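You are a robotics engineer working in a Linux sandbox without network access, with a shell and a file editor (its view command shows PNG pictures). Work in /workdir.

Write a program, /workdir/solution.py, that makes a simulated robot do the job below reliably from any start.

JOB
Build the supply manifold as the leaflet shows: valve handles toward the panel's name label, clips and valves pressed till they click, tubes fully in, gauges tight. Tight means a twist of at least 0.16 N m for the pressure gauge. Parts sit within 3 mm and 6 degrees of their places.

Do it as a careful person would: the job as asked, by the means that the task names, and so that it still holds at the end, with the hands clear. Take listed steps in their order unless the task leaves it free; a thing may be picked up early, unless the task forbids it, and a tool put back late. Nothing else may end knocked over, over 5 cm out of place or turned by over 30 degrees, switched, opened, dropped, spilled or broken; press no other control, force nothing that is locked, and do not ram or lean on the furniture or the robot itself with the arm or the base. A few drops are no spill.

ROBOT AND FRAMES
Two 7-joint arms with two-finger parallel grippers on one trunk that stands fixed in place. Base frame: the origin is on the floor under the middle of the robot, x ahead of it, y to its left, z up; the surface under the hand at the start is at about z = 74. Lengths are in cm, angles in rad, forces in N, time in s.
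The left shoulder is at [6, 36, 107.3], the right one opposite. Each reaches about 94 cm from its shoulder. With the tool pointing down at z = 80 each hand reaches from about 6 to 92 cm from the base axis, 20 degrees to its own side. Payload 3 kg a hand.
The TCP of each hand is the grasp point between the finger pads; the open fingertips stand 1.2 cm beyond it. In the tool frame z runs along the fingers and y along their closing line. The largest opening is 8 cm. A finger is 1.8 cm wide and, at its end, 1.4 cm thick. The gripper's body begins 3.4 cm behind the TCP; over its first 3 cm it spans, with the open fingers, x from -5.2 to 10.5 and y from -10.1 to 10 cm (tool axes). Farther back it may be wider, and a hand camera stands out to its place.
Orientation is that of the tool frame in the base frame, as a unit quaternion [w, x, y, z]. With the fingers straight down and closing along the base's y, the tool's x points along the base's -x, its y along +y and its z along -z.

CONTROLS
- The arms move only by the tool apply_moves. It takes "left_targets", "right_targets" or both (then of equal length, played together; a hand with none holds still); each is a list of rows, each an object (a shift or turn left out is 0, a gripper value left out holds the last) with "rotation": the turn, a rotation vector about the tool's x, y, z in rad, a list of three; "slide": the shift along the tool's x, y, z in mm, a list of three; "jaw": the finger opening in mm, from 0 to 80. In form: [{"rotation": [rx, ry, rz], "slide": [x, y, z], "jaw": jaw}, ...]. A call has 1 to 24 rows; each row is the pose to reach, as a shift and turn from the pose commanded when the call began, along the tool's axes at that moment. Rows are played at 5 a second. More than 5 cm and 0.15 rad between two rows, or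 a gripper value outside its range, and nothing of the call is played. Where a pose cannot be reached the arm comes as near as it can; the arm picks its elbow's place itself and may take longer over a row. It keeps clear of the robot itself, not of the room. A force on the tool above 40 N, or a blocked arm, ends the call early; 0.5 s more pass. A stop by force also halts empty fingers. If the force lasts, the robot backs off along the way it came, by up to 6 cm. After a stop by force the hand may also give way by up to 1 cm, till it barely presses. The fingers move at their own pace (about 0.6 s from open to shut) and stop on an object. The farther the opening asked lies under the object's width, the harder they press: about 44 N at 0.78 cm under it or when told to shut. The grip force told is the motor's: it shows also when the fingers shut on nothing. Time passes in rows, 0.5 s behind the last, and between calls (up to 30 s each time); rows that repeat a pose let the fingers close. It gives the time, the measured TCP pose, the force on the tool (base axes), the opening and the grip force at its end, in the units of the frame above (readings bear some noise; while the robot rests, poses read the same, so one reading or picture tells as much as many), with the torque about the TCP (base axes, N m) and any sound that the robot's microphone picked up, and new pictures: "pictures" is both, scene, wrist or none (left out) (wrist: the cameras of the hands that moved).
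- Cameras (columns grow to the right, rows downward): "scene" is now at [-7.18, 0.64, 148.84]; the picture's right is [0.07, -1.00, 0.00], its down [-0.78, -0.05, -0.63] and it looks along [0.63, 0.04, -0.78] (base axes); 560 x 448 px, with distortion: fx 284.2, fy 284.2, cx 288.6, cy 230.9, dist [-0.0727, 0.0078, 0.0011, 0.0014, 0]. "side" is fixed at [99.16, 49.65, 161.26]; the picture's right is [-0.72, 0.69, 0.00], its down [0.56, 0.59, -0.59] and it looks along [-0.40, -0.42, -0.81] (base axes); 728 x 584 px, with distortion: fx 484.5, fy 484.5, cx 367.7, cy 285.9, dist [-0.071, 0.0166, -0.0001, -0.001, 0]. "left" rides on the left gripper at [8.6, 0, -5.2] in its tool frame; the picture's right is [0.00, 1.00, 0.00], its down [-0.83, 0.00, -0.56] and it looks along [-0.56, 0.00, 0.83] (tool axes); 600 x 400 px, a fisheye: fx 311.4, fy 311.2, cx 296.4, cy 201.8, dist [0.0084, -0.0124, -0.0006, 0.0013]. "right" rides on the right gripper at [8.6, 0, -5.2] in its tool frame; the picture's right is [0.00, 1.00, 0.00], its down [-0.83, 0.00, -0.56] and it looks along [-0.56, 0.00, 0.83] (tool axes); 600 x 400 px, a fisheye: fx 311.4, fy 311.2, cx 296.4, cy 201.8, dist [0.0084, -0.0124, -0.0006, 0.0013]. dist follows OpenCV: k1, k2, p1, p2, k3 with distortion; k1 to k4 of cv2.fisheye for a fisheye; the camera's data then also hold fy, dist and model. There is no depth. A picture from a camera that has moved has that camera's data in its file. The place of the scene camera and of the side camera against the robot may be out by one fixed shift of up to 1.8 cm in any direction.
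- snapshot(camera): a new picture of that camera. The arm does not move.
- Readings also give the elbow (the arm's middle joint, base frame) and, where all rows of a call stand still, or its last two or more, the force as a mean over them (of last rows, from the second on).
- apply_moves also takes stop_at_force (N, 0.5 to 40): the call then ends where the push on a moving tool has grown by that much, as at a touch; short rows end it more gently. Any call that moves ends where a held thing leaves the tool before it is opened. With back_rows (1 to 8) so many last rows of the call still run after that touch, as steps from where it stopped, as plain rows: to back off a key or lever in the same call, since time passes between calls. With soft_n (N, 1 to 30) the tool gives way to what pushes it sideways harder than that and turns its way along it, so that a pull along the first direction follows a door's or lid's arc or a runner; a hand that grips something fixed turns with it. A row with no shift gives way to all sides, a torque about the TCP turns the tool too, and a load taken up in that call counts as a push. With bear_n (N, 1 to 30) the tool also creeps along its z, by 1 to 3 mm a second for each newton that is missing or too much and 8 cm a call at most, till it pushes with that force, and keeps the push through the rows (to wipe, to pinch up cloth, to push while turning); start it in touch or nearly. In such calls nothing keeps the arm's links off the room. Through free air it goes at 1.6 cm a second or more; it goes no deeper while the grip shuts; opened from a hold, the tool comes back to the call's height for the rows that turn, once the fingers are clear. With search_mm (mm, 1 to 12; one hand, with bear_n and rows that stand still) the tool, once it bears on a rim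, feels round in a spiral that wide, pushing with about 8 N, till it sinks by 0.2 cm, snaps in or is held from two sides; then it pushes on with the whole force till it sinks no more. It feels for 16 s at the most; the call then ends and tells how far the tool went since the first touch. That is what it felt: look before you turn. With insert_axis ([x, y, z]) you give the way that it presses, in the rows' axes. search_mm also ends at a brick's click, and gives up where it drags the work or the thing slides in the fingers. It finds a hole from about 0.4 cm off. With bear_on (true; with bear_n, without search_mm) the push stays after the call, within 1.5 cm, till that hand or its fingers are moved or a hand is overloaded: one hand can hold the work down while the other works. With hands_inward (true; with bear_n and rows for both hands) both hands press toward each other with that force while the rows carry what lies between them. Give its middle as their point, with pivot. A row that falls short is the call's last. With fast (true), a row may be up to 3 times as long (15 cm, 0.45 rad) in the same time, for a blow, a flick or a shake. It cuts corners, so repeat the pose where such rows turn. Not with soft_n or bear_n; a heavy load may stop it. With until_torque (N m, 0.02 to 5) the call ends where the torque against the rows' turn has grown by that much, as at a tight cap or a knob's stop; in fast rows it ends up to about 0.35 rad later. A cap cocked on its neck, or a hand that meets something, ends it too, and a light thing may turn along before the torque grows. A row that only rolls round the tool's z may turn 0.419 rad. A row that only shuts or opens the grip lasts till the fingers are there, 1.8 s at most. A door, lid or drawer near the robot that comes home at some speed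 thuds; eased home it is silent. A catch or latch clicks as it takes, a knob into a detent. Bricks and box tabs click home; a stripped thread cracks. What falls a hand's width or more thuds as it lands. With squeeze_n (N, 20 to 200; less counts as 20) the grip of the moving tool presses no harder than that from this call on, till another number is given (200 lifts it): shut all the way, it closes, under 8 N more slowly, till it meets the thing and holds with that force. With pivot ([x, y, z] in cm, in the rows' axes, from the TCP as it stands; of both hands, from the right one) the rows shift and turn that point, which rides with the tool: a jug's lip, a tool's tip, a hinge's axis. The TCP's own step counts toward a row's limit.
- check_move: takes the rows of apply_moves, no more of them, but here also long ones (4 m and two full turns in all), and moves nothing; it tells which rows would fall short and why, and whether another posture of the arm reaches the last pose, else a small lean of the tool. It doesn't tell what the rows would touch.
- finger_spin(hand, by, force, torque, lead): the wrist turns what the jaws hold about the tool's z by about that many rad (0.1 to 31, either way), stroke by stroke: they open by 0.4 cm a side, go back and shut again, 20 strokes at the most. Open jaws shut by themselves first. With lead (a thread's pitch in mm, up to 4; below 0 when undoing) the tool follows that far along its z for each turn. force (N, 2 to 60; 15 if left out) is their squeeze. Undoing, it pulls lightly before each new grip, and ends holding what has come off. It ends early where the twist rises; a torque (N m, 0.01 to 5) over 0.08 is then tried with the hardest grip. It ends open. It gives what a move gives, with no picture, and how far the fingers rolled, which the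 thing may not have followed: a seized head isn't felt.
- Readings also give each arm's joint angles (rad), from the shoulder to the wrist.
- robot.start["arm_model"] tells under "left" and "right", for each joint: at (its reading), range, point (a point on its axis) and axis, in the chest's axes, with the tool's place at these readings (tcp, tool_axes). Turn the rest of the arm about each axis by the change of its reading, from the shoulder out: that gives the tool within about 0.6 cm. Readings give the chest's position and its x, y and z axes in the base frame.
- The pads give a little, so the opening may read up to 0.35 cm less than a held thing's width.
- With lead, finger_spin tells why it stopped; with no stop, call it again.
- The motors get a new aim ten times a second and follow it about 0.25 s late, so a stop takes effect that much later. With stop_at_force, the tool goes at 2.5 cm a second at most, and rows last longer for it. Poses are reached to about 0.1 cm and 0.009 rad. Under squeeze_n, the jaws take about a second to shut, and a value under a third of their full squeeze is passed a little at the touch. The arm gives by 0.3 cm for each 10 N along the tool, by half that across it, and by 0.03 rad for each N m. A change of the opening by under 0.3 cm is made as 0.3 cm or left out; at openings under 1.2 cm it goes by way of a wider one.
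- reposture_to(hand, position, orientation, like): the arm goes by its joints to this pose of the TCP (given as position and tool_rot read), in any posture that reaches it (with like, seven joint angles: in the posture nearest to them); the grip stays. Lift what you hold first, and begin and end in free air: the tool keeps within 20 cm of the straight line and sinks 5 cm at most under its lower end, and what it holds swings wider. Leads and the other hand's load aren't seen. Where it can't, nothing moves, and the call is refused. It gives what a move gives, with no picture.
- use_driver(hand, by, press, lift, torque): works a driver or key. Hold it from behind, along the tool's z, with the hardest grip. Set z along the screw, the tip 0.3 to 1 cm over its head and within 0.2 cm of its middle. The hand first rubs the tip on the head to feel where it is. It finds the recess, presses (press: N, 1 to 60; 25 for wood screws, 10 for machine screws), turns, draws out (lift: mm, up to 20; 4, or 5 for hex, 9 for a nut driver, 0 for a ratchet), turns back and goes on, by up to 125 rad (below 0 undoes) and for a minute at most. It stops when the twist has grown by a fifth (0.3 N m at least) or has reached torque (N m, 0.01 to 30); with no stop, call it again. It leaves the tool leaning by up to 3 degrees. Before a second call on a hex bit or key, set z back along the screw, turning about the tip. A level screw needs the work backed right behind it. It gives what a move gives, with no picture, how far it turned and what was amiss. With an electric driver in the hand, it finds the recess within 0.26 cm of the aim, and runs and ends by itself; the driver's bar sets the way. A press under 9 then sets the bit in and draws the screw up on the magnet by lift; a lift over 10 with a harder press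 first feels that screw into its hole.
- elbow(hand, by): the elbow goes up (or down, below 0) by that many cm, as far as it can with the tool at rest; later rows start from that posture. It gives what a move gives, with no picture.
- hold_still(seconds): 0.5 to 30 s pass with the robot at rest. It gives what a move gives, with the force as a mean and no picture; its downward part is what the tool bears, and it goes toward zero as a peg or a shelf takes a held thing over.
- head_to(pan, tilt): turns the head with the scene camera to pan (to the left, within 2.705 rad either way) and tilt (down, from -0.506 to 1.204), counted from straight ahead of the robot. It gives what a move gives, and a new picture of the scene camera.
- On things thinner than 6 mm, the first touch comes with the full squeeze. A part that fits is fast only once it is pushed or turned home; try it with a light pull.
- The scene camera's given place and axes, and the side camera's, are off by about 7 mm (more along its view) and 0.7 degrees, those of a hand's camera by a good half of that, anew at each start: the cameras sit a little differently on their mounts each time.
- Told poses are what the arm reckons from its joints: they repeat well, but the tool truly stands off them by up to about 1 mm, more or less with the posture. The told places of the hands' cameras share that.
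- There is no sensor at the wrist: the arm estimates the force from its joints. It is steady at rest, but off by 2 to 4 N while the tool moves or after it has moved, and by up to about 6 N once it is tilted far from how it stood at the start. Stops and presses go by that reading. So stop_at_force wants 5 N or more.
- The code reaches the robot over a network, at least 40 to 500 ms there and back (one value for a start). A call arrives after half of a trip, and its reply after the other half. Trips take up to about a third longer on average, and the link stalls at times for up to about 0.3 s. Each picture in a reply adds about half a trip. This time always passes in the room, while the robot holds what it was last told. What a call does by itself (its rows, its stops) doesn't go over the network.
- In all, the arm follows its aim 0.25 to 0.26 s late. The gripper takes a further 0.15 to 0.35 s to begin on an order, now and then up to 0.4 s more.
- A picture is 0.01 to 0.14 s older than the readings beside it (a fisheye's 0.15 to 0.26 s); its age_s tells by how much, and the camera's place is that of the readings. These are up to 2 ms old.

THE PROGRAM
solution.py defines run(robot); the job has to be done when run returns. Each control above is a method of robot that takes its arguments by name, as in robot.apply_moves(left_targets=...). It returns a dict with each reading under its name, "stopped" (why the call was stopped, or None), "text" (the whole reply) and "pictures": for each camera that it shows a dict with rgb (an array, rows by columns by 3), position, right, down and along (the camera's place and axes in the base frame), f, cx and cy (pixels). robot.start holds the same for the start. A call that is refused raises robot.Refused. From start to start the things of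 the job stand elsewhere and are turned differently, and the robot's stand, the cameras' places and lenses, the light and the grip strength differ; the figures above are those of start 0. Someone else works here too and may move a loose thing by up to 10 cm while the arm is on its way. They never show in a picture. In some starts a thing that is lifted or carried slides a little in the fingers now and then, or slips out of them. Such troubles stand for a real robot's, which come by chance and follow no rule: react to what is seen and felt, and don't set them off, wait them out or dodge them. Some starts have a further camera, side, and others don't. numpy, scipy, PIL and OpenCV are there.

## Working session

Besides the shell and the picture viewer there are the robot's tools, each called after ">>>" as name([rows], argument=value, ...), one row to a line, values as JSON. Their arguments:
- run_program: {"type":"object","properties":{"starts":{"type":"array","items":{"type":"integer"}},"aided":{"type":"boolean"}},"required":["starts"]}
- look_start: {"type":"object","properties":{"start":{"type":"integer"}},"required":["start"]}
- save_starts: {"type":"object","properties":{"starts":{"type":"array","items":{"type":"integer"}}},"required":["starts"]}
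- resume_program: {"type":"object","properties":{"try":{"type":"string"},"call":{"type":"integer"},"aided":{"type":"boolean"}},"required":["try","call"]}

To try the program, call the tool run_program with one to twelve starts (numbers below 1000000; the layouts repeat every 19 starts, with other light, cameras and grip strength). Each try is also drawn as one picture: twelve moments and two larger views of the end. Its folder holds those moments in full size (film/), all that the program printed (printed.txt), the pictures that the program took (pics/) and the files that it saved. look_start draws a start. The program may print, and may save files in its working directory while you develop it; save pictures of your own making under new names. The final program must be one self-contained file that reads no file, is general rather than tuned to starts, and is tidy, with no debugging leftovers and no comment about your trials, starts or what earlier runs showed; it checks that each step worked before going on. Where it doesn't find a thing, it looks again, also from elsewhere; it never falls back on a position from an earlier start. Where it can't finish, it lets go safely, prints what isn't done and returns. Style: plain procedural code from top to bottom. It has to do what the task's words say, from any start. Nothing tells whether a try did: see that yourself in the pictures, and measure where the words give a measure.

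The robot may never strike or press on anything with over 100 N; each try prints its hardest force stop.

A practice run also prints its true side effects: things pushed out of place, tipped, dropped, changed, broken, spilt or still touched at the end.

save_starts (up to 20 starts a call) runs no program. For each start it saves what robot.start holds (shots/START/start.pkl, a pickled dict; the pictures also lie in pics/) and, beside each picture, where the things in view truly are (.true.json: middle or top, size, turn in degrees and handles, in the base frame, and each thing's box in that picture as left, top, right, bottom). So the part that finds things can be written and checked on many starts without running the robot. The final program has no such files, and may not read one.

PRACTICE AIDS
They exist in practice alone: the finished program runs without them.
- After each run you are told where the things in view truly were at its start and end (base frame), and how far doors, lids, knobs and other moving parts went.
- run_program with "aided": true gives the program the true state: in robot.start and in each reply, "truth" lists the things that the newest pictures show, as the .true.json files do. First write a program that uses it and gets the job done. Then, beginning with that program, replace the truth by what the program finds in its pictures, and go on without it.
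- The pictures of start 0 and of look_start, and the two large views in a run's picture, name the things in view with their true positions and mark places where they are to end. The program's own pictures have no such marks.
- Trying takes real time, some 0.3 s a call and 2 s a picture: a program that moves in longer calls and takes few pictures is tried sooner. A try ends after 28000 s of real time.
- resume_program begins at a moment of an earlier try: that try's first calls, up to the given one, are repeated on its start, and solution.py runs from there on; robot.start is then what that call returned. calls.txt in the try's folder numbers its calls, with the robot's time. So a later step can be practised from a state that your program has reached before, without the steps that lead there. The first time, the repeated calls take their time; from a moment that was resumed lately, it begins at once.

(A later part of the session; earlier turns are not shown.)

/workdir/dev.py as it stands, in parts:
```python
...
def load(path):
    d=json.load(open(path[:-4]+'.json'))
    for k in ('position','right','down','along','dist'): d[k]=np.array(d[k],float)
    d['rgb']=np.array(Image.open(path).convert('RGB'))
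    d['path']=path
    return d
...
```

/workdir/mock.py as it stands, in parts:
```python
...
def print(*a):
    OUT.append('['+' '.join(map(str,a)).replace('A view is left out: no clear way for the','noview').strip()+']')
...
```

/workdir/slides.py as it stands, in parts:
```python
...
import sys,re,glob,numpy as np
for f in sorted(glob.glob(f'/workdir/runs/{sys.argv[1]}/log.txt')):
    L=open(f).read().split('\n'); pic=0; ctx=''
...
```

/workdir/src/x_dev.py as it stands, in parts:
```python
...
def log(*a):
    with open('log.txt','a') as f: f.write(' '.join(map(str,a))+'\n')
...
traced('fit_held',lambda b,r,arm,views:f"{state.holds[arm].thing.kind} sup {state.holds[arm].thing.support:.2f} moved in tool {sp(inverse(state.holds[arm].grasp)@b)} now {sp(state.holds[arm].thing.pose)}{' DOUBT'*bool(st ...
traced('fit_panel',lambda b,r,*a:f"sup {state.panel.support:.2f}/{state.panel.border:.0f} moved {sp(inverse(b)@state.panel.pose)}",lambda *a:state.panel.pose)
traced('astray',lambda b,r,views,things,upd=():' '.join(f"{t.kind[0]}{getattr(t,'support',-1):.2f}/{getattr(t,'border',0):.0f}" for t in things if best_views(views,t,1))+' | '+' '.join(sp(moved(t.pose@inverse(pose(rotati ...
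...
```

View /workdir/v/a.png

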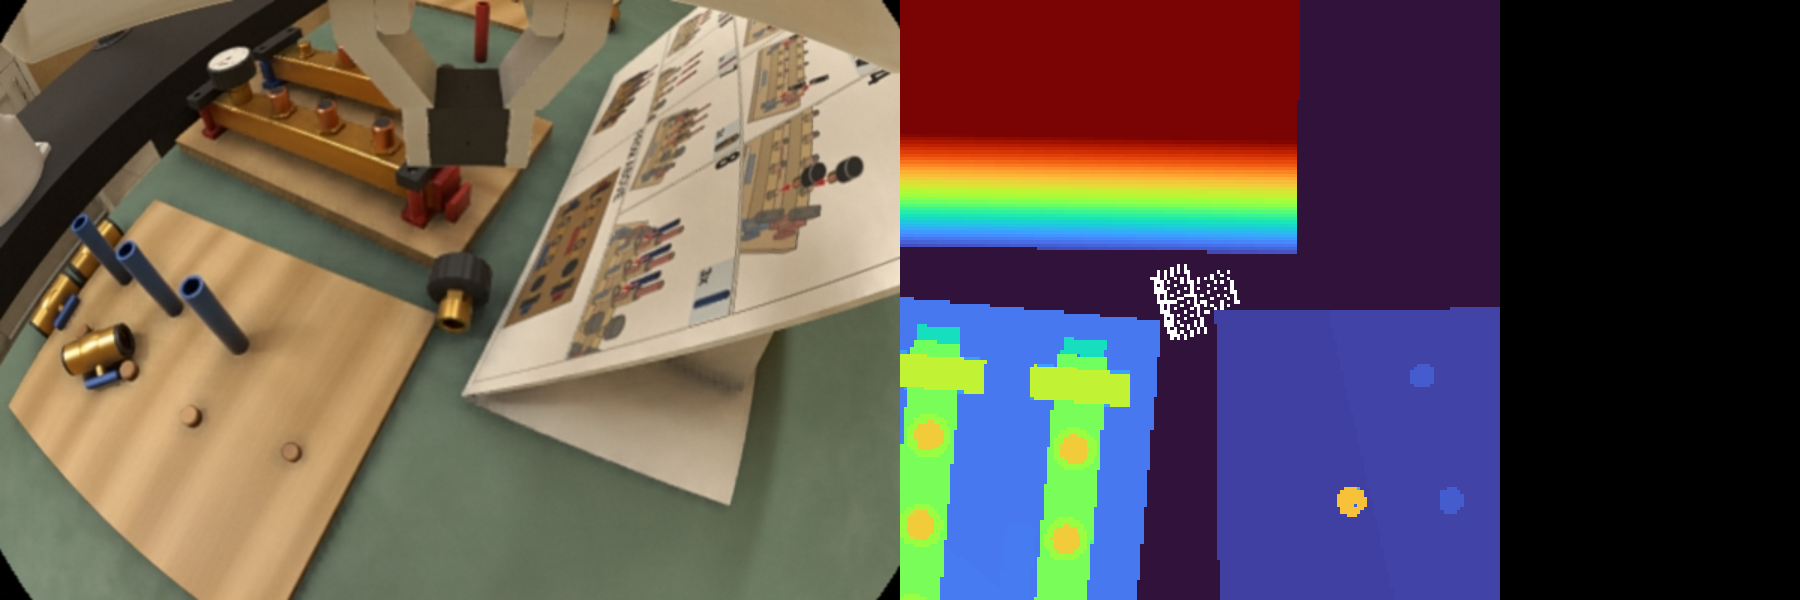

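```bash
cd /workdir && export OMP_NUM_THREADS=1 OPENBLAS_NUM_THREADS=1 && ls runs/020_start386 | grep -v "^o0\|^state"; cat > yaw.py <<'E'
"""python3 yaw.py RUNGLOB: true yaw of each mounted valve against the panel, over time"""
import sys,glob,pickle,numpy as np
for f in sorted(glob.glob(f'/workdir/runs/{sys.argv[1]}/views.pkl')):
    hist={}; pan=None
    with open(f,'rb') as h:
        while True:
            try: r=pickle.load(h)
            except EOFError: break
            T=r['truth'] or []
            for x in T:
                if 'panel' in x['name']: pan=x['yaw']
            for x in T:
                if 'valve' in x['name'] and abs(x['centre'][2]-83.3)<0.35 and x['tilt']<6 and pan is not None:
                    d=(x['yaw']-pan+180)%360-180; L=hist.setdefault(x['name'],[])
                    if not L or L[-1][1]!=d: L.append((r['n'],d))
    print(f.split('/')[3],' | '.join(' '.join(f'{d:.0f}@{n}' for n,d in L) for k,L in hist.items()))
E
python3 yaw.py '0[12][90]_start*'
```

```text
calls.txt
film
film.png
log.txt
pics
printed.txt
solution.py
views.pkl
019_start380 0@333 1@336 0@374 1@374 0@377 1@377 0@380 1@380 0@382 1@382 0@387 1@387 0@394 1@394 0@399 1@399 0@401 1@401 0@403 1@403 0@408 1@408 0@412 1@412 0@413 1@413 0@419 1@419 0@422 1@422 0@424 1@424 0@430 1@430 0@433 1@433 0@436 1@436 0@438 1@438 0@443 1@443 0@448 1@448 0@450 1@450 0@452 1@452 0@463 1@463 0@466 1@466 0@468 1@468 0@470 1@470 0@475 1@475 0@477 1@477 0@479 1@479 0@481 1@481 0@493 1@493 0@496 1@496 0@498 1@498 0@500 1@500 0@505 1@505 0@508 1@508 0@510 1@510 0@512 1@512 0@514 1@514 0@516 1@516 0@527 | 0@729
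019_start381 
019_start382 0@336 -3@431 0@431 -3@434 0@434 -3@438 0@438 -3@440 0@440 -3@445 0@445 -3@448 0@448 -3@450 0@450 1@462 -3@462 0@462 1@465 -3@465 0@465 1@470 -3@470 0@470 1@472 -3@472 0@472 1@477 -3@477 0@477 1@479 -3@479 0@479 1@481 -3@481 0@481 1@493 -3@493 0@493 1@496 -3@496 0@496 1@499 -3@499 0@499 1@501 -3@501 0@501 1@506 -3@506 0@506 1@509 -3@509 0@509 1@511 -3@511 0@511 1@524 -3@524 0@524 1@527 -3@527 0@527 1@529 -3@529 0@529 1@531 -3@531 0@531 1@533 -3@533 0@533 1@535 -3@535 0@535 1@543 -3@543 0@543 1@545 -3@545 0@545 1@547 -3@547 0@547 1@549 -3@549 0@549 1@551 -3@551 0@551 1@555 -3@555 0@555 1@557 -3@557 0@557 1@559 -3@559 0@559 1@564 -3@564 0@564 1@568 -3@568 0@568 1@570 -3@570 0@570 1@572 -3@572 0@572 1@574 -3@574 0@574 1@583 -3@583 0@583 1@586 -3@586 0@586 1@588 -3@588 0@588 1@590 -3@590 0@590 1@595 -3@595 0@595 1@598 -3@598 0@598 1@600 -3@600 0@600 1@606 -3@606 0@606 1@609 -3@609 0@609 1@614 -3@614 0@614 1@616 -3@616 0@616 1@621 -3@621 0@621 1@625 -3@625 0@625 1@626 -3@626 0@626 1@632 -3@632 0@632 1@639 -3@639 0@639 1@641 -3@641 0@641 1@643 -3@643 0@643 1@651 -3@651 0@651 1@654 -3@654 0@654 1@656 -3@656 0@656 1@658 -3@658 0@658 1@663 -3@663 0@663 1@665 -3@665 0@665 1@667 -3@667 0@667 1@669 -3@669 0@669 1@680 -3@680 0@680 1@683 -3@683 0@683 1@685 -3@685 0@685 1@687 -3@687 0@687 1@692 -3@692 0@692 1@695 -3@695 0@695 1@697 -3@697 0@697 1@707 -3@707 0@707 1@710 -3@710 0@710 1@712 -3@712 0@712 1@714 -3@714 0@714 1@719 -3@719 0@719 1@722 -3@722 0@722 1@724 -3@724 0@724 1@727 -3@727 0@727 1@740 -3@740 0@740 1@743 -3@743 0@743 1@746 -3@746 0@746 1@748 -3@748 0@748 1@750 -3@750 0@750 1@752 -3@752 0@752 1@754 -3@754 0@754 1@757 -3@757 0@757 | 1@651
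019_start383 -2@317 -1@422 -2@422 -1@425 -2@425 -1@431 -2@431 -1@433 -2@433 -1@438 -2@438 -1@441 -2@441 -1@446 -2@446 -1@448 -2@448 -1@450 -2@450 -1@455 -2@455 -1@459 -2@459 -1@460 -2@460 -1@466 -2@466 -1@470 -2@470 -1@472 -2@472 -1@474 -2@474 -1@476 -2@476 -1@478 -2@478 0@486 -1@486 -2@486 0@489 -1@489 -2@489 0@491 -1@491 -2@491 0@493 -1@493 -2@493 0@498 -1@498 -2@498 0@501 -1@501 -2@501 0@503 -1@503 -2@503 0@505 -1@505 -2@505 0@507 -1@507 -2@507 0@519 -1@519 -2@519 0@522 -1@522 -2@522 0@524 -1@524 -2@524 0@526 -1@526 -2@526 0@531 -1@531 -2@531 0@533 -1@533 -2@533 0@535 -1@535 -2@535 0@537 -1@537 -2@537 0@549 -1@549 -2@549 0@552 -1@552 -2@552 0@557 -1@557 -2@557 0@559 -1@559 -2@559 0@564 -1@564 -2@564 0@568 -1@568 -2@568 0@570 -1@570 -2@570 0@572 -1@572 -2@572 0@574 -1@574 -2@574 0@576 -1@576 -2@576 0@590 -1@590 -2@590 0@593 -1@593 -2@593 0@595 -1@595 -2@595 0@597 -1@597 -2@597 0@601 -1@601 -2@601 0@603 -1@603 -2@603 0@605 -1@605 -2@605 0@607 -1@607 -2@607 0@613 -1@613 -2@613 0@615 -1@615 -2@615 0@620 -1@620 -2@620 0@625 -1@625 -2@625 0@626 -1@626 -2@626 0@632 -1@632 -2@632 0@635 -1@635 -2@635 0@637 -1@637 -2@637 0@646 -1@646 -2@646 0@649 -1@649 -2@649 0@656 -1@656 -2@656 0@658 -1@658 -2@658 0@663 -1@663 -2@663 0@669 -1@669 -2@669 0@670 -1@670 -2@670 0@676 -1@676 -2@676 0@681 -1@681 -2@681 0@683 -1@683 -2@683 0@691 -1@691 -2@691 0@694 -1@694 -2@694 0@701 -1@701 -2@701 0@703 -1@703 -2@703 0@708 -1@708 -2@708 0@713 -1@713 -2@713 0@714 -1@714 -2@714 0@720 -1@720 -2@720 0@724 -1@724 -2@724 0@726 -1@726 -2@726 0@734 -1@734 -2@734 0@737 -1@737 -2@737 0@740 -1@740 -2@740 0@742 -1@742 -2@742 0@747 -1@747 -2@747 0@749 -1@749 -2@749 0@751 -1@751 -2@751 0@753 -1@753 -2@753 0@764 -1@764 -2@764 0@767 -1@767 -2@767 0@770 -1@770 -2@770 0@772 -1@772 -2@772 0@777 -1@777 -2@777 0@784 -1@784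 -2@784 0@786 -1@786 -2@786 0@788 -1@788 -2@788 0@790 -1@790 -2@790 0@792 -1@792 -2@792 0@795 -1@795 -2@795 0@800 -1@800 -2@800 0@802 -1@802 -2@802 0@807 -1@807 -2@807 0@809 -1@809 -2@809 0@811 -1@811 -2@811 0@814 -1@814 -2@814 0@817 -1@817 -2@817 0@819 -1@819 -2@819 0@829 -1@829 -2@829 0@832 -1@832 -2@832 0@835 -1@835 -2@835 0@837 -1@837 -2@837 0@842 -1@842 -2@842 0@849 -1@849 -2@849 0@850 -1@850 -2@850 0@856 -1@856 -2@856 0@860 -1@860 -2@860 0@862 -1@862 -2@862 0@870 -1@870 -2@870 0@873 -1@873 -2@873 0@875 -1@875 -2@875 0@877 -1@877 -2@877 0@879 -1@879 -2@879 0@881 -1@881 -2@881 0@883 -1@883 -2@883 0@886 -1@886 -2@886 | 0@734
019_start384 1@392 | 3@729 2@880
019_start385 -1@341 0@384 -1@388 0@388 -1@395 0@395 -1@397 0@397 -1@402 0@402 -1@407 0@407 -1@408 0@408 -1@414 0@414 -1@423 0@423 -1@425 0@425 -1@427 0@427 -1@436 0@436 -1@438 0@438 -1@446 0@446 -1@448 0@448 -1@453 0@453 -1@455 0@455 -1@457 0@457 -1@459 0@459 -1@473 0@473 -1@476 0@476 -1@478 0@478 -1@480 0@480 -1@485 0@485 -1@487 0@487 -1@489 0@489 -1@491 0@491 -1@493 0@493 -1@506 0@506 -1@509 0@509 -1@511 0@511 -1@513 0@513 -1@518 0@518 -1@521 0@521 -1@523 0@523 -1@535 0@535 -1@538 0@538 -1@540 0@540 -1@543 0@543 -1@545 0@545 -1@547 0@547 -1@549 0@549 -1@551 0@551 -1@556 0@556 -1@560 0@560 -1@562 0@562 -1@564 0@564 -1@573 0@573 -1@576 0@576 -1@579 0@579 -1@581 0@581 -1@586 0@586 -1@591 0@591 -1@592 0@592 -1@598 0@598 -1@605 0@605 -1@610 0@610 -1@612 0@612 -1@614 0@614 -1@619 0@619 -1@621 0@621 -1@623 0@623 -1@635 0@635 -1@638 0@638 -1@640 0@640 -1@642 0@642 -1@647 0@647 -1@654 0@654 -1@655 0@655 -1@661 0@661 -1@665 0@665 -1@667 0@667 -1@669 0@669 -1@671 0@671 -1@680 0@680 -1@683 0@683 -1@685 0@685 -1@687 0@687 -1@692 0@692 -1@695 0@695 -1@697 0@697 -1@709 0@709 -1@712 0@712 -1@716 0@716 -1@718 0@718 -1@723 0@723 -1@725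 0@725 -1@727 0@727 -1@729 0@729 -1@731 0@731 -1@733 0@733 -1@746 0@746 -1@749 0@749 -1@754 0@754 -1@756 0@756 -1@761 0@761 -1@766 0@766 -1@768 0@768 -1@781 0@781 -1@784 0@784 -1@787 0@787 -1@789 0@789 -1@791 0@791 -1@793 0@793 -1@795 0@795 | 1@635
019_start386 
019_start387 0@443 -2@487 0@487 -2@490 0@490 -2@494 0@494 -2@496 0@496 -2@501 0@501 -2@506 0@506 -2@507 0@507 -2@513 0@513 -2@516 0@516 -2@518 0@518 -2@520 0@520 -2@530 0@530 -2@533 0@533 -2@541 0@541 -2@543 0@543 -2@548 0@548 -2@552 0@552 -2@554 0@554 -2@567 0@567 -2@570 0@570 -2@572 0@572 -2@574 0@574 -2@579 0@579 -2@581 0@581 -2@583 0@583 -2@593 0@593 -2@601 0@601 -2@603 0@603 -2@608 0@608 -2@610 0@610 -2@616 0@616 -4@634 0@634 -4@637 0@637 -4@639 0@639 -4@641 0@641 -4@646 0@646 -4@649 0@649 -4@651 0@651 -4@653 0@653 -4@670 0@670 -4@674 0@674 -4@676 0@676 -4@678 0@678 -4@680 0@680 -4@682 0@682 -4@684 0@684 -4@686 0@686 -4@691 0@691 -4@698 0@698 -4@700 0@700 -4@710 0@710 -4@713 0@713 -4@715 0@715 -4@717 0@717 -4@722 0@722 -4@728 0@728 -4@729 0@729 -4@735 0@735 -4@738 0@738 -4@740 0@740 -4@751 0@751 -4@754 0@754 -4@756 0@756 -4@758 0@758 -4@763 0@763 -4@772 0@772 -4@773 0@773 -4@779 0@779 -4@785 0@785 -4@787 0@787 -4@789 0@789 -4@797 0@797 -4@800 0@800 -4@802 0@802 -4@804 0@804 -4@809 0@809 -4@813 0@813 -4@815 0@815 -4@817 0@817 -4@819 0@819 -4@831 0@831 -4@834 0@834 -4@836 0@836 -4@838 0@838 -4@843 0@843 -4@845 0@845 -4@847 0@847 -4@849 0@849 -4@862 0@862 -4@865 0@865 -4@867 0@867 -4@869 0@869 -4@874 0@874 -4@876 0@876 -4@878 0@878 -4@880 0@880 -4@882 0@882 -4@884 0@884 -4@898 0@898 -4@901 0@901 -4@904 0@904 -4@906 0@906 -4@908 0@908 -4@910 0@910 -4@912 0@912 | 1@797
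019_start388 
019_start389 
019_start390 
019_start391 0@359 -1@406 0@406 -1@409 0@409 -1@411 0@411 -1@413 0@413 -1@418 0@418 -1@420 0@420 -1@425 0@425 -1@428 0@428 -1@430 0@430 -1@435 0@435 -1@441 0@441 -1@442 0@442 -1@448 0@448 -1@453 0@453 -1@455 0@455 1@463 -1@463 0@463 1@466 -1@466 0@466 1@468 -1@468 0@468 1@472 -1@472 0@472 1@477 -1@477 0@477 1@480 -1@480 0@480 1@482 -1@482 0@482 1@494 -1@494 0@494 1@497 -1@497 0@497 1@500 -1@500 0@500 1@502 -1@502 0@502 1@507 -1@507 0@507 1@510 -1@510 0@510 1@512 -1@512 0@512 1@522 -1@522 0@522 1@525 -1@525 0@525 1@528 -1@528 0@528 1@530 -1@530 0@530 1@535 -1@535 0@535 1@537 -1@537 0@537 1@539 -1@539 0@539 1@550 -1@550 0@550 1@553 -1@553 0@553 1@555 -1@555 0@555 1@557 -1@557 0@557 1@560 -1@560 0@560 1@563 -1@563 0@563 1@565 -1@565 0@565 1@567 -1@567 0@567 1@572 -1@572 0@572 1@575 -1@575 0@575 1@577 -1@577 0@577 1@579 -1@579 0@579 1@587 -1@587 0@587 1@590 -1@590 0@590 1@592 -1@592 0@592 1@594 -1@594 0@594 1@599 -1@599 0@599 1@604 -1@604 0@604 1@605 -1@605 0@605 1@611 -1@611 0@611 1@616 -1@616 0@616 1@618 -1@618 0@618 1@620 -1@620 0@620 1@622 -1@622 0@622 1@624 -1@624 0@624 1@633 -1@633 0@633 1@636 -1@636 0@636 1@641 -1@641 0@641 1@643 -1@643 0@643 1@648 -1@648 0@648 1@652 -1@652 0@652 1@657 -1@657 0@657 1@663 -1@663 0@663 1@665 -1@665 0@665 1@670 -1@670 0@670 1@674 -1@674 0@674 1@675 -1@675 0@675 1@681 -1@681 0@681 1@685 -1@685 0@685 1@687 -1@687 0@687 1@695 -1@695 0@695 1@698 -1@698 0@698 1@700 -1@700 0@700 1@703 -1@703 0@703 1@708 -1@708 0@708 1@712 -1@712 0@712 1@714 -1@714 0@714 1@716 -1@716 0@716 1@728 -1@728 0@728 1@731 -1@731 0@731 1@733 -1@733 0@733 1@735 -1@735 0@735 1@740 -1@740 0@740 1@743 -1@743 0@743 1@745 -1@745 0@745 1@755 -1@755 0@755 1@758 -1@758 0@758 1@761 -1@761 0@761 1@763 -1@763 0@763 1@765 -1@765 0@765 1@767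 -1@767 0@767 1@769 -1@769 0@769 1@772 -1@772 0@772 1@774 -1@774 0@774 1@776 -1@776 0@776 1@781 -1@781 0@781 1@784 -1@784 0@784 1@786 -1@786 0@786 1@788 -1@788 0@788 1@790 -1@790 0@790 1@792 -1@792 0@792 1@802 -1@802 0@802 1@805 -1@805 0@805 1@809 -1@809 0@809 1@811 -1@811 0@811 1@813 -1@813 0@813 1@815 -1@815 0@815 1@817 -1@817 0@817 1@820 -1@820 0@820 | 0@695
020_start381 0@433 | 0@747
020_start386 0@344 -2@410 0@410 -2@413 0@413 -2@415 0@415 -2@417 0@417 -2@422 0@422 -2@429 0@429 -2@430 0@430 -2@436 0@436 -2@442 0@442 -2@444 0@444 -2@452 0@452 -2@456 0@456 -2@458 0@458 -2@460 0@460 -2@465 0@465 -2@471 0@471 -2@473 0@473 -2@481 0@481 -2@484 0@484 -2@489 0@489 -2@491 0@491 -2@496 0@496 -2@498 0@498 -2@500 0@500 -2@502 0@502 -2@511 0@511 -2@514 0@514 -2@516 0@516 -2@518 0@518 -2@523 0@523 -2@527 0@527 -2@529 0@529 1@537 -2@537 0@537 -2@540 0@540 -2@542 0@542 -2@545 0@545 -2@548 0@548 -2@550 0@550 -2@553 0@553 -2@556 0@556 -2@558 0@558 -2@561 0@561 -2@563 0@563 -2@565 0@565 -2@570 0@570 -2@574 0@574 -2@575 0@575 -2@581 0@581 -2@586 0@586 -2@588 0@588 -2@596 0@596 -2@599 0@599 -2@601 0@601 -2@603 0@603 -2@608 0@608 -2@613 0@613 -2@614 0@614 -2@620 0@620 -2@623 0@623 -2@625 0@625 -2@634 0@634 -2@638 0@638 -2@641 0@641 -2@643 0@643 -2@648 0@648 -2@654 0@654 -2@655 0@655 -2@661 0@661 -2@665 0@665 -2@667 0@667 1@676 -2@676 0@676 1@679 -2@679 0@679 1@682 -2@682 0@682 1@684 -2@684 0@684 1@689 -2@689 0@689 1@691 -2@691 0@691 1@693 -2@693 0@693 1@695 -2@695 0@695 1@698 -2@698 0@698 1@700 -2@700 0@700 1@708 -2@708 0@708 1@711 -2@711 0@711 1@714 -2@714 0@714 1@716 -2@716 0@716 1@721 -2@721 0@721 1@725 -2@725 0@725 1@727 -2@727 0@727 1@736 -2@736 0@736 1@739 -2@739 0@739 1@742 -2@742 0@742 1@744 -2@744 0@744 1@746 -2@746 0@746 1@748 -2@748 0@748 1@750 -2@750 0@750 1@753 -2@753 0@753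 1@755 -2@755 0@755 1@757 -2@757 0@757 1@762 -2@762 0@762 1@767 -2@767 0@767 1@769 -2@769 0@769 1@771 -2@771 0@771 1@773 -2@773 0@773 1@775 -2@775 0@775 1@787 -2@787 0@787 1@790 -2@790 0@790 1@795 -2@795 0@795 1@799 -2@799 0@799 1@801 -2@801 0@801 1@803 -2@803 0@803 1@805 -2@805 0@805 1@808 -2@808 0@808 | 0@596 -1@634 0@676 -5@708
020_start388 
020_start389 
020_start390 1@398 0@438 1@441 0@441 1@443 0@443 1@445 0@445 1@450 0@450 1@456 0@456 1@457 0@457 1@463 0@463 1@466 0@466 1@468 0@468 1@470 0@470 1@480 0@480 1@483 0@483 1@485 0@485 1@487 0@487 1@492 0@492 1@497 0@497 1@499 0@499 1@507 0@507 1@510 0@510 1@513 0@513 1@515 0@515 1@520 0@520 1@522 0@522 1@524 0@524 1@533 0@533 1@537 0@537 1@543 0@543 1@545 0@545 1@550 0@550 1@552 0@552 1@554 0@554 1@566 0@566 1@569 0@569 1@571 0@571 1@574 0@574 1@576 0@576 1@578 0@578 1@581 0@581 1@583 0@583 1@586 0@586 1@588 0@588 1@591 0@591 1@593 0@593 1@595 0@595 1@600 0@600 1@606 0@606 1@607 0@607 1@613 0@613 1@617 0@617 1@619 0@619 1@625 0@625 1@628 0@628 1@631 0@631 1@633 0@633 1@638 0@638 1@646 0@646 1@647 0@647 1@653 0@653 1@657 0@657 1@659 0@659 1@661 0@661 1@670 0@670 1@673 0@673 1@675 0@675 1@677 0@677 1@682 0@682 1@688 0@688 1@693 0@693 1@696 0@696 1@699 0@699 1@704 0@704 1@709 0@709 1@710 0@710 1@716 0@716 1@720 0@720 1@722 0@722 1@724 0@724 1@733 0@733 1@736 0@736 1@738 0@738 1@740 0@740 1@745 0@745 1@751 0@751 1@753 0@753 1@761 0@761 1@764 0@764 1@769 0@769 1@771 0@771 1@776 0@776 1@778 0@778 1@780 0@780 1@789 0@789 1@792 0@792 1@795 0@795 1@797 0@797 1@802 0@802 1@807 0@807 1@809 0@809 1@811 0@811 1@813 0@813 1@815 0@815 1@828 0@828 1@831 0@831 1@835 0@835 1@837 0@837 1@839 0@839 1@841 0@841 1@843 0@843 1@846 0@846 | 0@625
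020_start392 0@435 -1@474 0@474 -1@477 0@477 -1@479 0@479 -1@481 0@481 -1@486 0@486 -1@488 0@488 -1@493 0@493 -1@496 0@496 -1@498 0@498 -1@503 0@503 -1@507 0@507 -1@512 0@512 -1@514 0@514 -1@516 0@516 -1@521 0@521 -1@527 0@527 -1@528 0@528 -1@534 0@534 -1@538 0@538 -1@540 0@540 -1@542 0@542 -1@544 0@544 -1@551 0@551 1@551 -1@555 0@555 1@555 -1@560 0@560 1@560 -1@562 0@562 1@562 -1@567 0@567 1@567 -1@570 0@570 1@570 -1@572 0@572 1@572 -1@580 0@580 1@580 -1@583 0@583 1@583 -1@587 0@587 1@587 -1@591 0@591 1@591 -1@596 0@596 1@596 -1@598 0@598 1@598 -1@600 0@600 1@600 -1@602 0@602 1@602 -1@612 0@612 1@612 -1@615 0@615 1@615 -1@617 0@617 1@617 -1@619 0@619 1@619 -1@624 0@624 1@624 -1@627 0@627 1@627 -1@629 0@629 1@629 -1@640 0@640 1@640 -1@644 0@644 1@644 -1@646 0@646 1@646 -1@648 0@648 1@648 -1@651 0@651 1@651 -1@653 0@653 1@653 -1@655 0@655 1@655 -1@657 0@657 1@657 -1@659 0@659 1@659 -1@661 0@661 1@661 -1@666 0@666 1@666 -1@673 0@673 1@673 -1@674 0@674 1@674 -1@680 0@680 1@680 -1@683 0@683 1@683 -1@685 0@685 1@685 -1@694 0@694 1@694 -1@698 0@698 1@698 -1@700 0@700 1@700 -1@702 0@702 1@702 -1@707 0@707 1@707 -1@715 0@715 1@715 -1@716 0@716 1@716 -1@722 0@722 1@722 -1@726 0@726 1@726 -1@728 0@728 1@728 -1@730 0@730 1@730 -1@737 0@737 1@737 -1@741 0@741 1@741 -1@743 0@743 1@743 -1@745 0@745 1@745 -1@750 0@750 1@750 -1@754 0@754 1@754 -1@759 0@759 1@759 -1@761 0@761 1@761 -1@763 0@763 1@763 -1@768 0@768 1@768 -1@772 0@772 1@772 -1@777 0@777 1@777 -1@782 0@782 1@782 -1@784 0@784 1@784 -1@789 0@789 1@789 -1@793 0@793 1@793 -1@798 0@798 1@798 -1@801 0@801 1@801 -1@803 0@803 1@803 -1@808 0@808 1@808 -1@811 0@811 1@811 -1@813 0@813 1@813 -1@822 0@822 1@822 -1@825 0@825 1@825 -1@830 0@830 1@830 -1@832 0@832 1@832 -1@837 0@837 1@837 -1@839 0@839 1@839 -1@841 0@841 1@841 -1@850 0@850 1@850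 -1@853 0@853 1@853 -1@856 0@856 1@856 -1@858 0@858 1@858 -1@863 0@863 1@863 -1@865 0@865 1@865 -1@867 0@867 1@867 -1@876 0@876 1@876 -1@879 0@879 1@879 -1@881 0@881 1@881 -1@883 0@883 1@883 -1@888 0@888 1@888 -1@891 0@891 1@891 -1@893 0@893 1@893 -1@895 0@895 1@895 -1@906 0@906 1@906 -1@910 0@910 1@910 -1@912 0@912 1@912 -1@914 0@914 1@914 -1@916 0@916 1@916 -1@918 0@918 1@918 -1@920 0@920 1@920 | 1@694 -2@850
020_start393 1@368 -1@407 1@410 -1@410 1@412 -1@412 1@414 -1@414 1@417 -1@417 1@419 -1@419 1@421 -1@421 1@424 -1@424 1@427 -1@427 1@429 -1@429 1@434 -1@434 1@436 -1@436 1@441 -1@441 1@449 -1@449 1@454 -1@454 1@458 -1@458 1@460 -1@460 1@465 -1@465 1@467 -1@467 1@469 -1@469 -2@477 1@477 -1@477 -2@480 1@480 -1@480 -2@482 1@482 -1@482 -2@484 1@484 -1@484 -2@489 1@489 -1@489 -2@493 1@493 -1@493 -2@495 1@495 -1@495 -2@504 1@504 -1@504 -2@508 1@508 -1@508 -2@510 1@510 -1@510 -2@512 1@512 -1@512 -2@517 1@517 -1@517 -2@519 1@519 -1@519 -2@521 1@521 -1@521 -2@531 1@531 -1@531 -2@534 1@534 -1@534 -2@536 1@536 -1@536 -2@538 1@538 -1@538 -2@543 1@543 -1@543 -2@546 1@546 -1@546 -2@548 1@548 -1@548 -2@558 1@558 -1@558 -2@561 1@561 -1@561 -2@563 1@563 -1@563 -2@565 1@565 -1@565 -2@570 1@570 -1@570 -2@576 1@576 -1@576 -2@578 1@578 -1@578 -2@580 1@580 -1@580 -2@589 1@589 -1@589 -2@592 1@592 -1@592 -2@594 1@594 -1@594 -2@596 1@596 -1@596 -2@601 1@601 -1@601 -2@604 1@604 -1@604 -2@606 1@606 -1@606 -2@616 1@616 -1@616 -2@619 1@619 -1@619 -2@625 1@625 -1@625 -2@627 1@627 -1@627 -2@632 1@632 -1@632 -2@639 1@639 -1@639 -2@641 1@641 -1@641 -2@651 1@651 -1@651 -2@654 1@654 -1@654 -2@656 1@656 -1@656 -2@658 1@658 -1@658 -2@663 1@663 -1@663 -2@668 1@668 -1@668 -2@670 1@670 -1@670 -2@672 1@672 -1@672 -2@684 1@684 -1@684 -2@687 1@687 -1@687 -2@690 1@690 -1@690 -2@693 1@693 -1@693 -2@695 1@695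 -1@695 -2@697 1@697 -1@697 -2@699 1@699 -1@699 -2@702 1@702 -1@702 -2@704 1@704 -1@704 -2@706 1@706 -1@706 -2@711 1@711 -1@711 -2@718 1@718 -1@718 -2@720 1@720 -1@720 -2@722 1@722 -1@722 -2@734 1@734 -1@734 -2@737 1@737 -1@737 -2@743 1@743 -1@743 -2@745 1@745 -1@745 -2@750 1@750 -1@750 -2@760 1@760 -1@760 -2@762 1@762 -1@762 -2@772 1@772 -1@772 -2@775 1@775 -1@775 -2@777 1@777 -1@777 -2@779 1@779 -1@779 -2@781 1@781 -1@781 -2@783 1@783 -1@783 -2@785 1@785 -1@785 | 0@651
020_start394 0@347 -1@426 0@429 -1@429 0@434 -1@434 0@436 -1@436 0@441 -1@441 0@444 -1@444 0@446 -1@446 0@455 -1@455 0@459 -1@459 0@463 -1@463 0@465 -1@465 0@470 -1@470 0@473 -1@473 0@475 -1@475 0@484 -1@484 0@487 -1@487 0@489 -1@489 0@491 -1@491 0@496 -1@496 0@498 -1@498 0@500 -1@500 0@502 -1@502 0@504 -1@504 0@506 -1@506 0@515 -1@515 0@518 -1@518 0@521 -1@521 0@524 -1@524 0@526 -1@526 0@531 -1@531 0@534 -1@534 0@536 -1@536 0@538 -1@538 0@540 -1@540 0@542 -1@542 0@544 -1@544 0@546 -1@546 0@551 -1@551 0@555 -1@555 0@556 -1@556 0@562 -1@562 0@568 -1@568 0@570 -1@570 0@572 -1@572 0@581 -1@581 0@584 -1@584 0@588 -1@588 0@590 -1@590 0@595 -1@595 0@603 -1@603 0@604 -1@604 0@610 -1@610 0@615 -1@615 0@617 -1@617 0@627 -1@627 0@630 -1@630 0@632 -1@632 0@634 -1@634 0@639 -1@639 0@646 -1@646 0@647 -1@647 0@653 -1@653 0@660 -1@660 0@662 -1@662 0@664 -1@664 0@666 -1@666 0@678 -1@678 0@681 -1@681 0@683 -1@683 0@688 -1@688 0@693 -1@693 0@695 -1@695 0@697 -1@697 0@699 -1@699 0@708 -1@708 0@711 -1@711 0@713 -1@713 0@715 -1@715 0@720 -1@720 0@724 -1@724 0@726 -1@726 0@728 -1@728 0@737 -1@737 0@741 -1@741 0@744 -1@744 0@746 -1@746 0@751 -1@751 0@754 -1@754 0@756 -1@756 0@758 -1@758 0@760 -1@760 0@768 -1@768 0@771 -1@771 0@774 -1@774 0@776 -1@776 0@778 -1@778 0@780 -1@780 0@782 -1@782 0@786 -1@786 | 0@627
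020_start395 
020_start396 2@339 0@387 2@390 0@390 2@396 0@396 2@398 0@398 2@403 0@403 2@406 0@406 2@411 0@411 2@413 0@413 2@415 0@415 2@420 0@420 2@425 0@425 2@426 0@426 2@432 0@432 2@436 0@436 2@438 0@438 2@440 0@440 2@442 0@442 2@444 0@444 2@455 0@455 2@458 0@458 2@464 0@464 2@466 0@466 2@471 0@471 2@474 0@474 2@476 0@476 2@478 0@478 2@480 0@480 2@482 0@482 2@492 0@492 2@495 0@495 2@497 0@497 2@499 0@499 2@504 0@504 2@506 0@506 2@508 0@508 2@517 0@517 2@521 0@521 2@525 0@525 2@527 0@527 2@532 0@532 2@535 0@535 2@537 0@537 2@539 0@539 2@547 0@547 2@550 0@550 2@553 0@553 2@555 0@555 2@557 0@557 2@559 0@559 2@562 0@562 2@564 0@564 2@566 0@566 2@568 0@568 2@570 0@570 2@575 0@575 2@577 0@577 2@579 0@579 2@581 0@581 2@586 0@586 2@591 0@591 2@592 0@592 2@598 0@598 2@601 0@601 2@603 0@603 2@611 0@611 2@614 0@614 2@618 0@618 2@620 0@620 2@625 0@625 2@633 0@633 2@634 0@634 2@640 0@640 2@644 0@644 2@646 0@646 2@656 0@656 2@660 0@660 2@662 0@662 2@664 0@664 2@669 0@669 2@676 0@676 2@677 0@677 2@683 0@683 2@687 0@687 2@689 0@689 2@691 0@691 2@697 0@697 2@700 0@700 2@702 0@702 2@704 0@704 2@709 0@709 2@712 0@712 2@714 0@714 2@716 0@716 2@718 0@718 2@728 0@728 2@731 0@731 2@735 0@735 2@737 0@737 2@742 0@742 2@744 0@744 2@746 0@746 2@748 0@748 2@758 0@758 2@761 0@761 2@764 0@764 2@766 0@766 2@771 0@771 2@775 0@775 2@777 0@777 2@786 0@786 2@789 0@789 2@791 0@791 2@793 0@793 2@795 0@795 2@797 0@797 2@799 0@799 | 0@697
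020_start397 
020_start398 
```

```bash
cd /workdir && cat > seg.py <<'E'
"""python3 seg.py RUN from to: the log between two calls, shortened"""
import sys,re
on=False
for l in open(f'/workdir/runs/{sys.argv[1]}/log.txt'):
    m=re.match(r'  #(\d+)',l)
    if m: on=int(sys.argv[2])<=int(m[1])<=int(sys.argv[3])
    if on and ' look ' not in l and not l.startswith(('fit_panel','astray')):
        l=re.sub(r' q=\[[^]]*\]|; the commanded.*| ap=\d+| j-1| apply| \(the readings.*|moved in tool ','',l.rstrip())
        print(l.replace('the force on the tool changed by as much as was asked','FORCE').replace("{'stop_at_force': ","{")[:210])
E
python3 seg.py 020_start386 689 710; echo; python3 seg.py 019_start387 616 636
```

```text
  #689 1659.2 l 18r [ 236.1 -261.8 -113.2] 0.35  -> p=[50.55, 14.31, 94.68] F=[2.4, -4.1, 2.9] M=[0.19, 0.22, -0.16] o=1.56 g=38.1 |
fit_held: tube sup 0.68 [ 0.1  -0.03  0.  ] r[-0.2 -0.8  0.1] now [50.39 14.05 92.88] r[  0.7   1.1 165.8] DOUBT T[err [-0.26  0.1  -0.06] dyaw -123 tilt 1/5 z 92.8]
!! travel: no clear way for the right hand
!! travel: no clear way for the right hand
  #691 1666.5 r 13r [-104.6  333.9  237.6] 1.44  -> p=[47.46, -2.59, 110.16] F=[-0.1, -0.6, 0.1] M=[0.07, 0.08, -0.13] o=6.8 g=0.0 |
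!! travel: no clear way for the right hand
  #693 1670.7 r 7r [ -36.9 -110.    13. ] 0.7  -> p=[58.95, -0.63, 110.21] F=[0.0, -0.2, -0.5] M=[0.29, 0.05, -0.23] o=6.8 g=0.1 |
  #695 1675.7 r 18r [182.5 368.2 -66.6] 2.12  -> p=[36.97, -35.92, 110.02] F=[0.3, 0.3, -0.8] M=[0.11, -0.09, -0.07] o=6.8 g=0.1 |
side_views: 2
fit_held: tube sup 0.73 [ 0.16  0.   -0.01] r[ 0.1 -0.9 -0. ] now [50.47 14.1  92.87] r[  1.6   2.  165.8] T[err [-0.17  0.12 -0.06] dyaw -123 tilt 2/5 z 92.8]
  #696 1678.1 l 6r [ 0.4  0.8 24.8] 0.03 {9} -> p=[50.51, 14.05, 92.24] F=[1.7, -1.5, 3.1] M=[-0.01, 0.16, -0.03] o=1.56 g=38.0 |
fit_held: tube sup 0.69 [0.03 0.01 0.07] r[ 0.1 -2.1 -0. ] now [50.45 13.89 90.38] r[  2.3   2.7 165.4] T[err [-0.19  0.11 -0.07] dyaw -123 tilt 2/3 z 90.3]
  #698 1680.2 l 3r [-0.2 -0.9 -0.3] 0.04 {9} -> p=[50.42, 14.13, 92.23] F=[3.2, -2.4, 2.5] M=[0.11, 0.36, -0.14] o=1.56 g=38.4 |
fit_held: tube sup 0.67 [-0.04  0.01 -0.06] r[-0.   0.8 -0. ] now [50.44 14.01 90.42] r[ -1.3  -1.2 166. ] T[err [-0.18  0.09 -0.12] dyaw -123 tilt 1/1 z 90.3]
line_up: DONE
  #700 1682.5 l 9r [ 0.1 -0.2 25.2] 0.0 {8} -> p=[50.39, 14.11, 91.72] F=[1.8, -2.5, 4.2] M=[0.04, 0.31, -0.18] o=1.56 g=37.9 | stopped in row 4 (left hand): FORCE
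  #701 1701.2 l 15r [0. 0. 0.] 0.0 {'bear_n': 10, 'search_mm': 4, 'insert_axis': [0.0, -0.01, 1.0]} -> p=[50.34, 14.08, 89.79] F=[1.0, -2.78, 10.05] M=[-0.23, 0.15, -0.1] o=1.56 g=38.0 | the left tool went sinc
  #702 1702.4 l 2r [-0.5 -0.3  3.6] 0.0  -> p=[50.31, 14.08, 89.78] F=[0.1, -3.3, 16.8] M=[0.01, 0.22, -0.13] o=1.56 g=37.8 |
  #703 1703.6 l 2r [-0.4 -0.3  3.6] 0.0  -> p=[50.34, 14.04, 89.76] F=[-1.2, -2.2, 25.7] M=[0.12, 0.3, -0.13] o=1.56 g=37.6 |
  #704 1704.8 l 2r [-0.4 -0.5  0.4] 0.0  -> p=[50.33, 14.05, 89.76] F=[0.7, -4.1, 25.2] M=[0.08, 0.27, -0.13] o=1.56 g=37.6 |
  #705 1706.1 l 2r [-0.4  0.1 -8.2] 0.0  -> p=[50.29, 14.02, 89.77] F=[4.3, -4.8, 8.5] M=[0.03, -0.01, -0.14] o=1.56 g=38.4 |
  #706 1707.5 l 2r [-0.1  0.3 -2.2] 0.0  -> p=[50.22, 14.03, 89.78] F=[4.9, -3.9, 4.7] M=[-0.01, 0.03, -0.13] o=1.56 g=37.3 |
fit_held: tube sup 0.70 [-0.05 -0.03 -0.01] r[0.3 2.2 0. ] now [50.24 13.95 87.98] r[ -3.4  -4.  166. ] T[err [-0.15  0.06  0.03] dyaw -123 tilt 4/1 z 88.0]
  #708 1710.3 l 5r [0. 0. 0.] 0.0 j25.0  -> p=[50.1, 14.14, 89.69] F=[2.96, -3.17, 3.32] M=[0.06, 0.26, -0.14] o=2.48 g=0.0 |
  #709 1712.5 l 7r [ -0.  -0. -50.] 0.0  -> p=[50.13, 14.16, 94.72] F=[1.9, -1.0, 0.6] M=[-0.06, 0.28, -0.27] o=2.48 g=0.0 |
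sits_on_seat: True sup 0.74/53 off [ 0.12 -0.   -0.14] r[-2.2  2.2  0.3] T[err [ 0.   -0.07 -0.15] dyaw -123 tilt 3/1 z 88.0] panel T[err [-0.01 -0.13 -0.  ] dyaw -0 tilt 0/0 z 77.4]
mount: DONE tube off seat [0. 0. 0.] r[0. 0. 0.] in panel [ 2.4  -3.85 13.96] r[0. 0. 0.] t=1712.5
== checkpoint 710
plan_step: 2.4s cost 1.3 tube at [ 48.17 -19.56  78.62] r[ -0.3  -0.1 129.6] left w1.58 grasp [-0.  0.  3.] r[166.3  68.9  -0. ] lean 0 way None mounting True goal [55.58 12.61 87.99] r[  0.    0.  165.8]

  #616 1414.5 l 7r [-150.1 -139.7   80.5] 0.0  -> p=[52.0, 22.03, 101.94] F=[-0.1, -0.5, -1.4] M=[0.2, -0.13, 0.14] o=3.52 g=0.1 |
!! travel: no clear way for the left hand
  #617 1418.1 l 2r [ 0.  -0.3 -0.6] 0.01  -> p=[52.0, 22.02, 102.05] F=[-0.4, -0.2, -0.8] M=[0.17, -0.22, 0.11] o=3.52 g=0.1 |
!! travel: no clear way for the left hand
  #618 1421.9 l 2r [ 0.  -0.2  0.5] 0.0  -> p=[52.0, 22.05, 101.95] F=[-0.8, -0.1, -0.9] M=[0.15, -0.23, 0.11] o=3.52 g=0.1 |
!! travel: no clear way for the left hand
  #619 1425.6 l 7r [150.5 140.  -78.8] 0.01  -> p=[36.92, 35.99, 109.96] F=[1.0, -1.4, -1.4] M=[0.25, 0.05, 0.03] o=3.52 g=0.0 |
side_views: 0
fit_held: tube sup 0.86 [-0.07 -0.01 -0.  ] r[0.1 0.5 0. ] now [76.69 -9.45 90.41] r[  0.2   0.5 -87.9] DOUBT T[err [-0.19 -0.04  0.48] dyaw 86 tilt 1/4 z 90.9]
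line_up: DONE
  #620 1427.8 r 9r [-2.2  0.1 24.6] 0.0 {8} -> p=[76.7, -9.39, 91.03] F=[0.0, 0.8, 0.9] M=[0.19, 0.09, 0.01] o=1.56 g=29.3 | stopped in row 6 (right hand): FORCE
  #621 1444.0 r 15r [0. 0. 0.] 0.0 {'bear_n': 10, 'search_mm': 4, 'insert_axis': [-0.09, 0.0, 1.0]} -> p=[76.63, -8.85, 90.01] F=[-0.65, 0.22, 8.1] M=[0.19, 0.03, 0.12] o=1.56 g=29.1 | the right tool went since
  #622 1445.3 r 2r [-0.1 -0.   3.6] 0.0  -> p=[76.63, -8.85, 90.0] F=[-3.0, -1.0, 8.4] M=[0.18, 0.12, 0.09] o=1.56 g=28.7 |
  #623 1446.6 r 2r [-0.1  0.3  3.6] 0.0  -> p=[76.64, -8.86, 89.98] F=[-4.3, -0.1, 12.7] M=[0.2, 0.18, 0.08] o=1.56 g=29.6 |
  #624 1447.8 r 2r [-0.2  0.4  3.6] 0.0  -> p=[76.63, -8.86, 89.96] F=[-3.1, -0.5, 16.9] M=[0.23, 0.25, 0.09] o=1.56 g=28.8 |
  #625 1449.1 r 2r [-0.1  0.3  3.6] 0.0  -> p=[76.64, -8.85, 89.93] F=[-4.4, -1.5, 23.0] M=[0.25, 0.29, 0.06] o=1.56 g=29.0 |
  #626 1450.4 r 2r [-0.   0.5  3.6] 0.0  -> p=[76.63, -8.85, 89.89] F=[-4.2, -0.5, 28.1] M=[0.28, 0.21, 0.09] o=1.56 g=29.2 |
  #627 1451.7 r 2r [-0.   0.5  1.4] 0.0  -> p=[76.63, -8.85, 89.86] F=[-4.3, -0.7, 29.4] M=[0.31, 0.23, 0.08] o=1.56 g=29.0 |
  #628 1452.9 r 2r [0.1 0.5 0.8] 0.0  -> p=[76.64, -8.86, 89.81] F=[-4.3, -0.8, 29.3] M=[0.31, 0.22, 0.08] o=1.56 g=29.2 |
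press: True
  #629 1454.2 r 2r [  1.    0.4 -11.5] 0.0  -> p=[76.54, -8.92, 89.76] F=[0.9, 2.6, 12.0] M=[0.35, -0.06, 0.11] o=1.56 g=28.7 |
  #630 1455.5 r 2r [ 0.2 -0.4 -4.9] 0.0  -> p=[76.49, -8.93, 89.76] F=[-0.5, 2.5, 5.7] M=[0.3, -0.16, 0.1] o=1.56 g=29.1 |
  #631 1456.8 r 2r [ 0.  -0.2 -2.5] 0.0  -> p=[76.48, -8.97, 89.78] F=[-0.8, 2.9, 3.0] M=[0.31, -0.1, 0.09] o=1.56 g=28.7 |
  #632 1458.0 r 2r [-0.1 -0.1 -1.5] 0.0  -> p=[76.52, -8.97, 89.98] F=[1.5, 1.3, -0.6] M=[0.2, 0.03, 0.14] o=1.56 g=29.1 |
fit_held: tube sup 0.93 [-0.01  0.02  0.24] r[ 0.2  7.3 -0. ] now [76.61 -9.2  88.23] r[ -3.5  -5.8 -88.1] DOUBT T[err [-0.07 -0.01  0.97] dyaw 84 tilt 6/6 z 89.2]
  #634 1460.9 r 5r [0. 0. 0.] 0.0 j25.0  -> p=[76.44, -8.94, 90.06] F=[0.92, 1.04, -0.17] M=[-0.07, 0.21, 0.13] o=2.48 g=0.0 |
  #635 1463.2 r 7r [  0.   0. -50.] 0.0  -> p=[76.38, -8.52, 94.99] F=[-0.2, 0.4, -0.9] M=[0.11, 0.03, -0.07] o=2.48 g=0.0 |
sits_on_seat: True sup 0.97/55 off [ 0.01 -0.03 -0.09] r[ 1.5 -2.6 -0.7] T[err [ 0.01  0.02 -0.05] dyaw 83 tilt 3/1 z 88.0] panel T[err [0.01 0.09 0.03] dyaw -0 tilt 0/0 z 77.4]
mount: DONE tube off seat [0. 0. 0.] r[0. 0. 0.] in panel [-2.82  4.96 13.96] r[0. 0. 0.] t=1463.2
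== checkpoint 636
plan_step: 1.5s cost 1.5 tube at [69.54 19.38 78.65] r[   0.1    0.  -158.4] left w1.58 grasp [-0.   -0.18  2.18] r[-119.3  119.3   15.7] lean 15 way None mounting True goal [76.5  -4.01 88.04] r[ -0.    0.  -8
```

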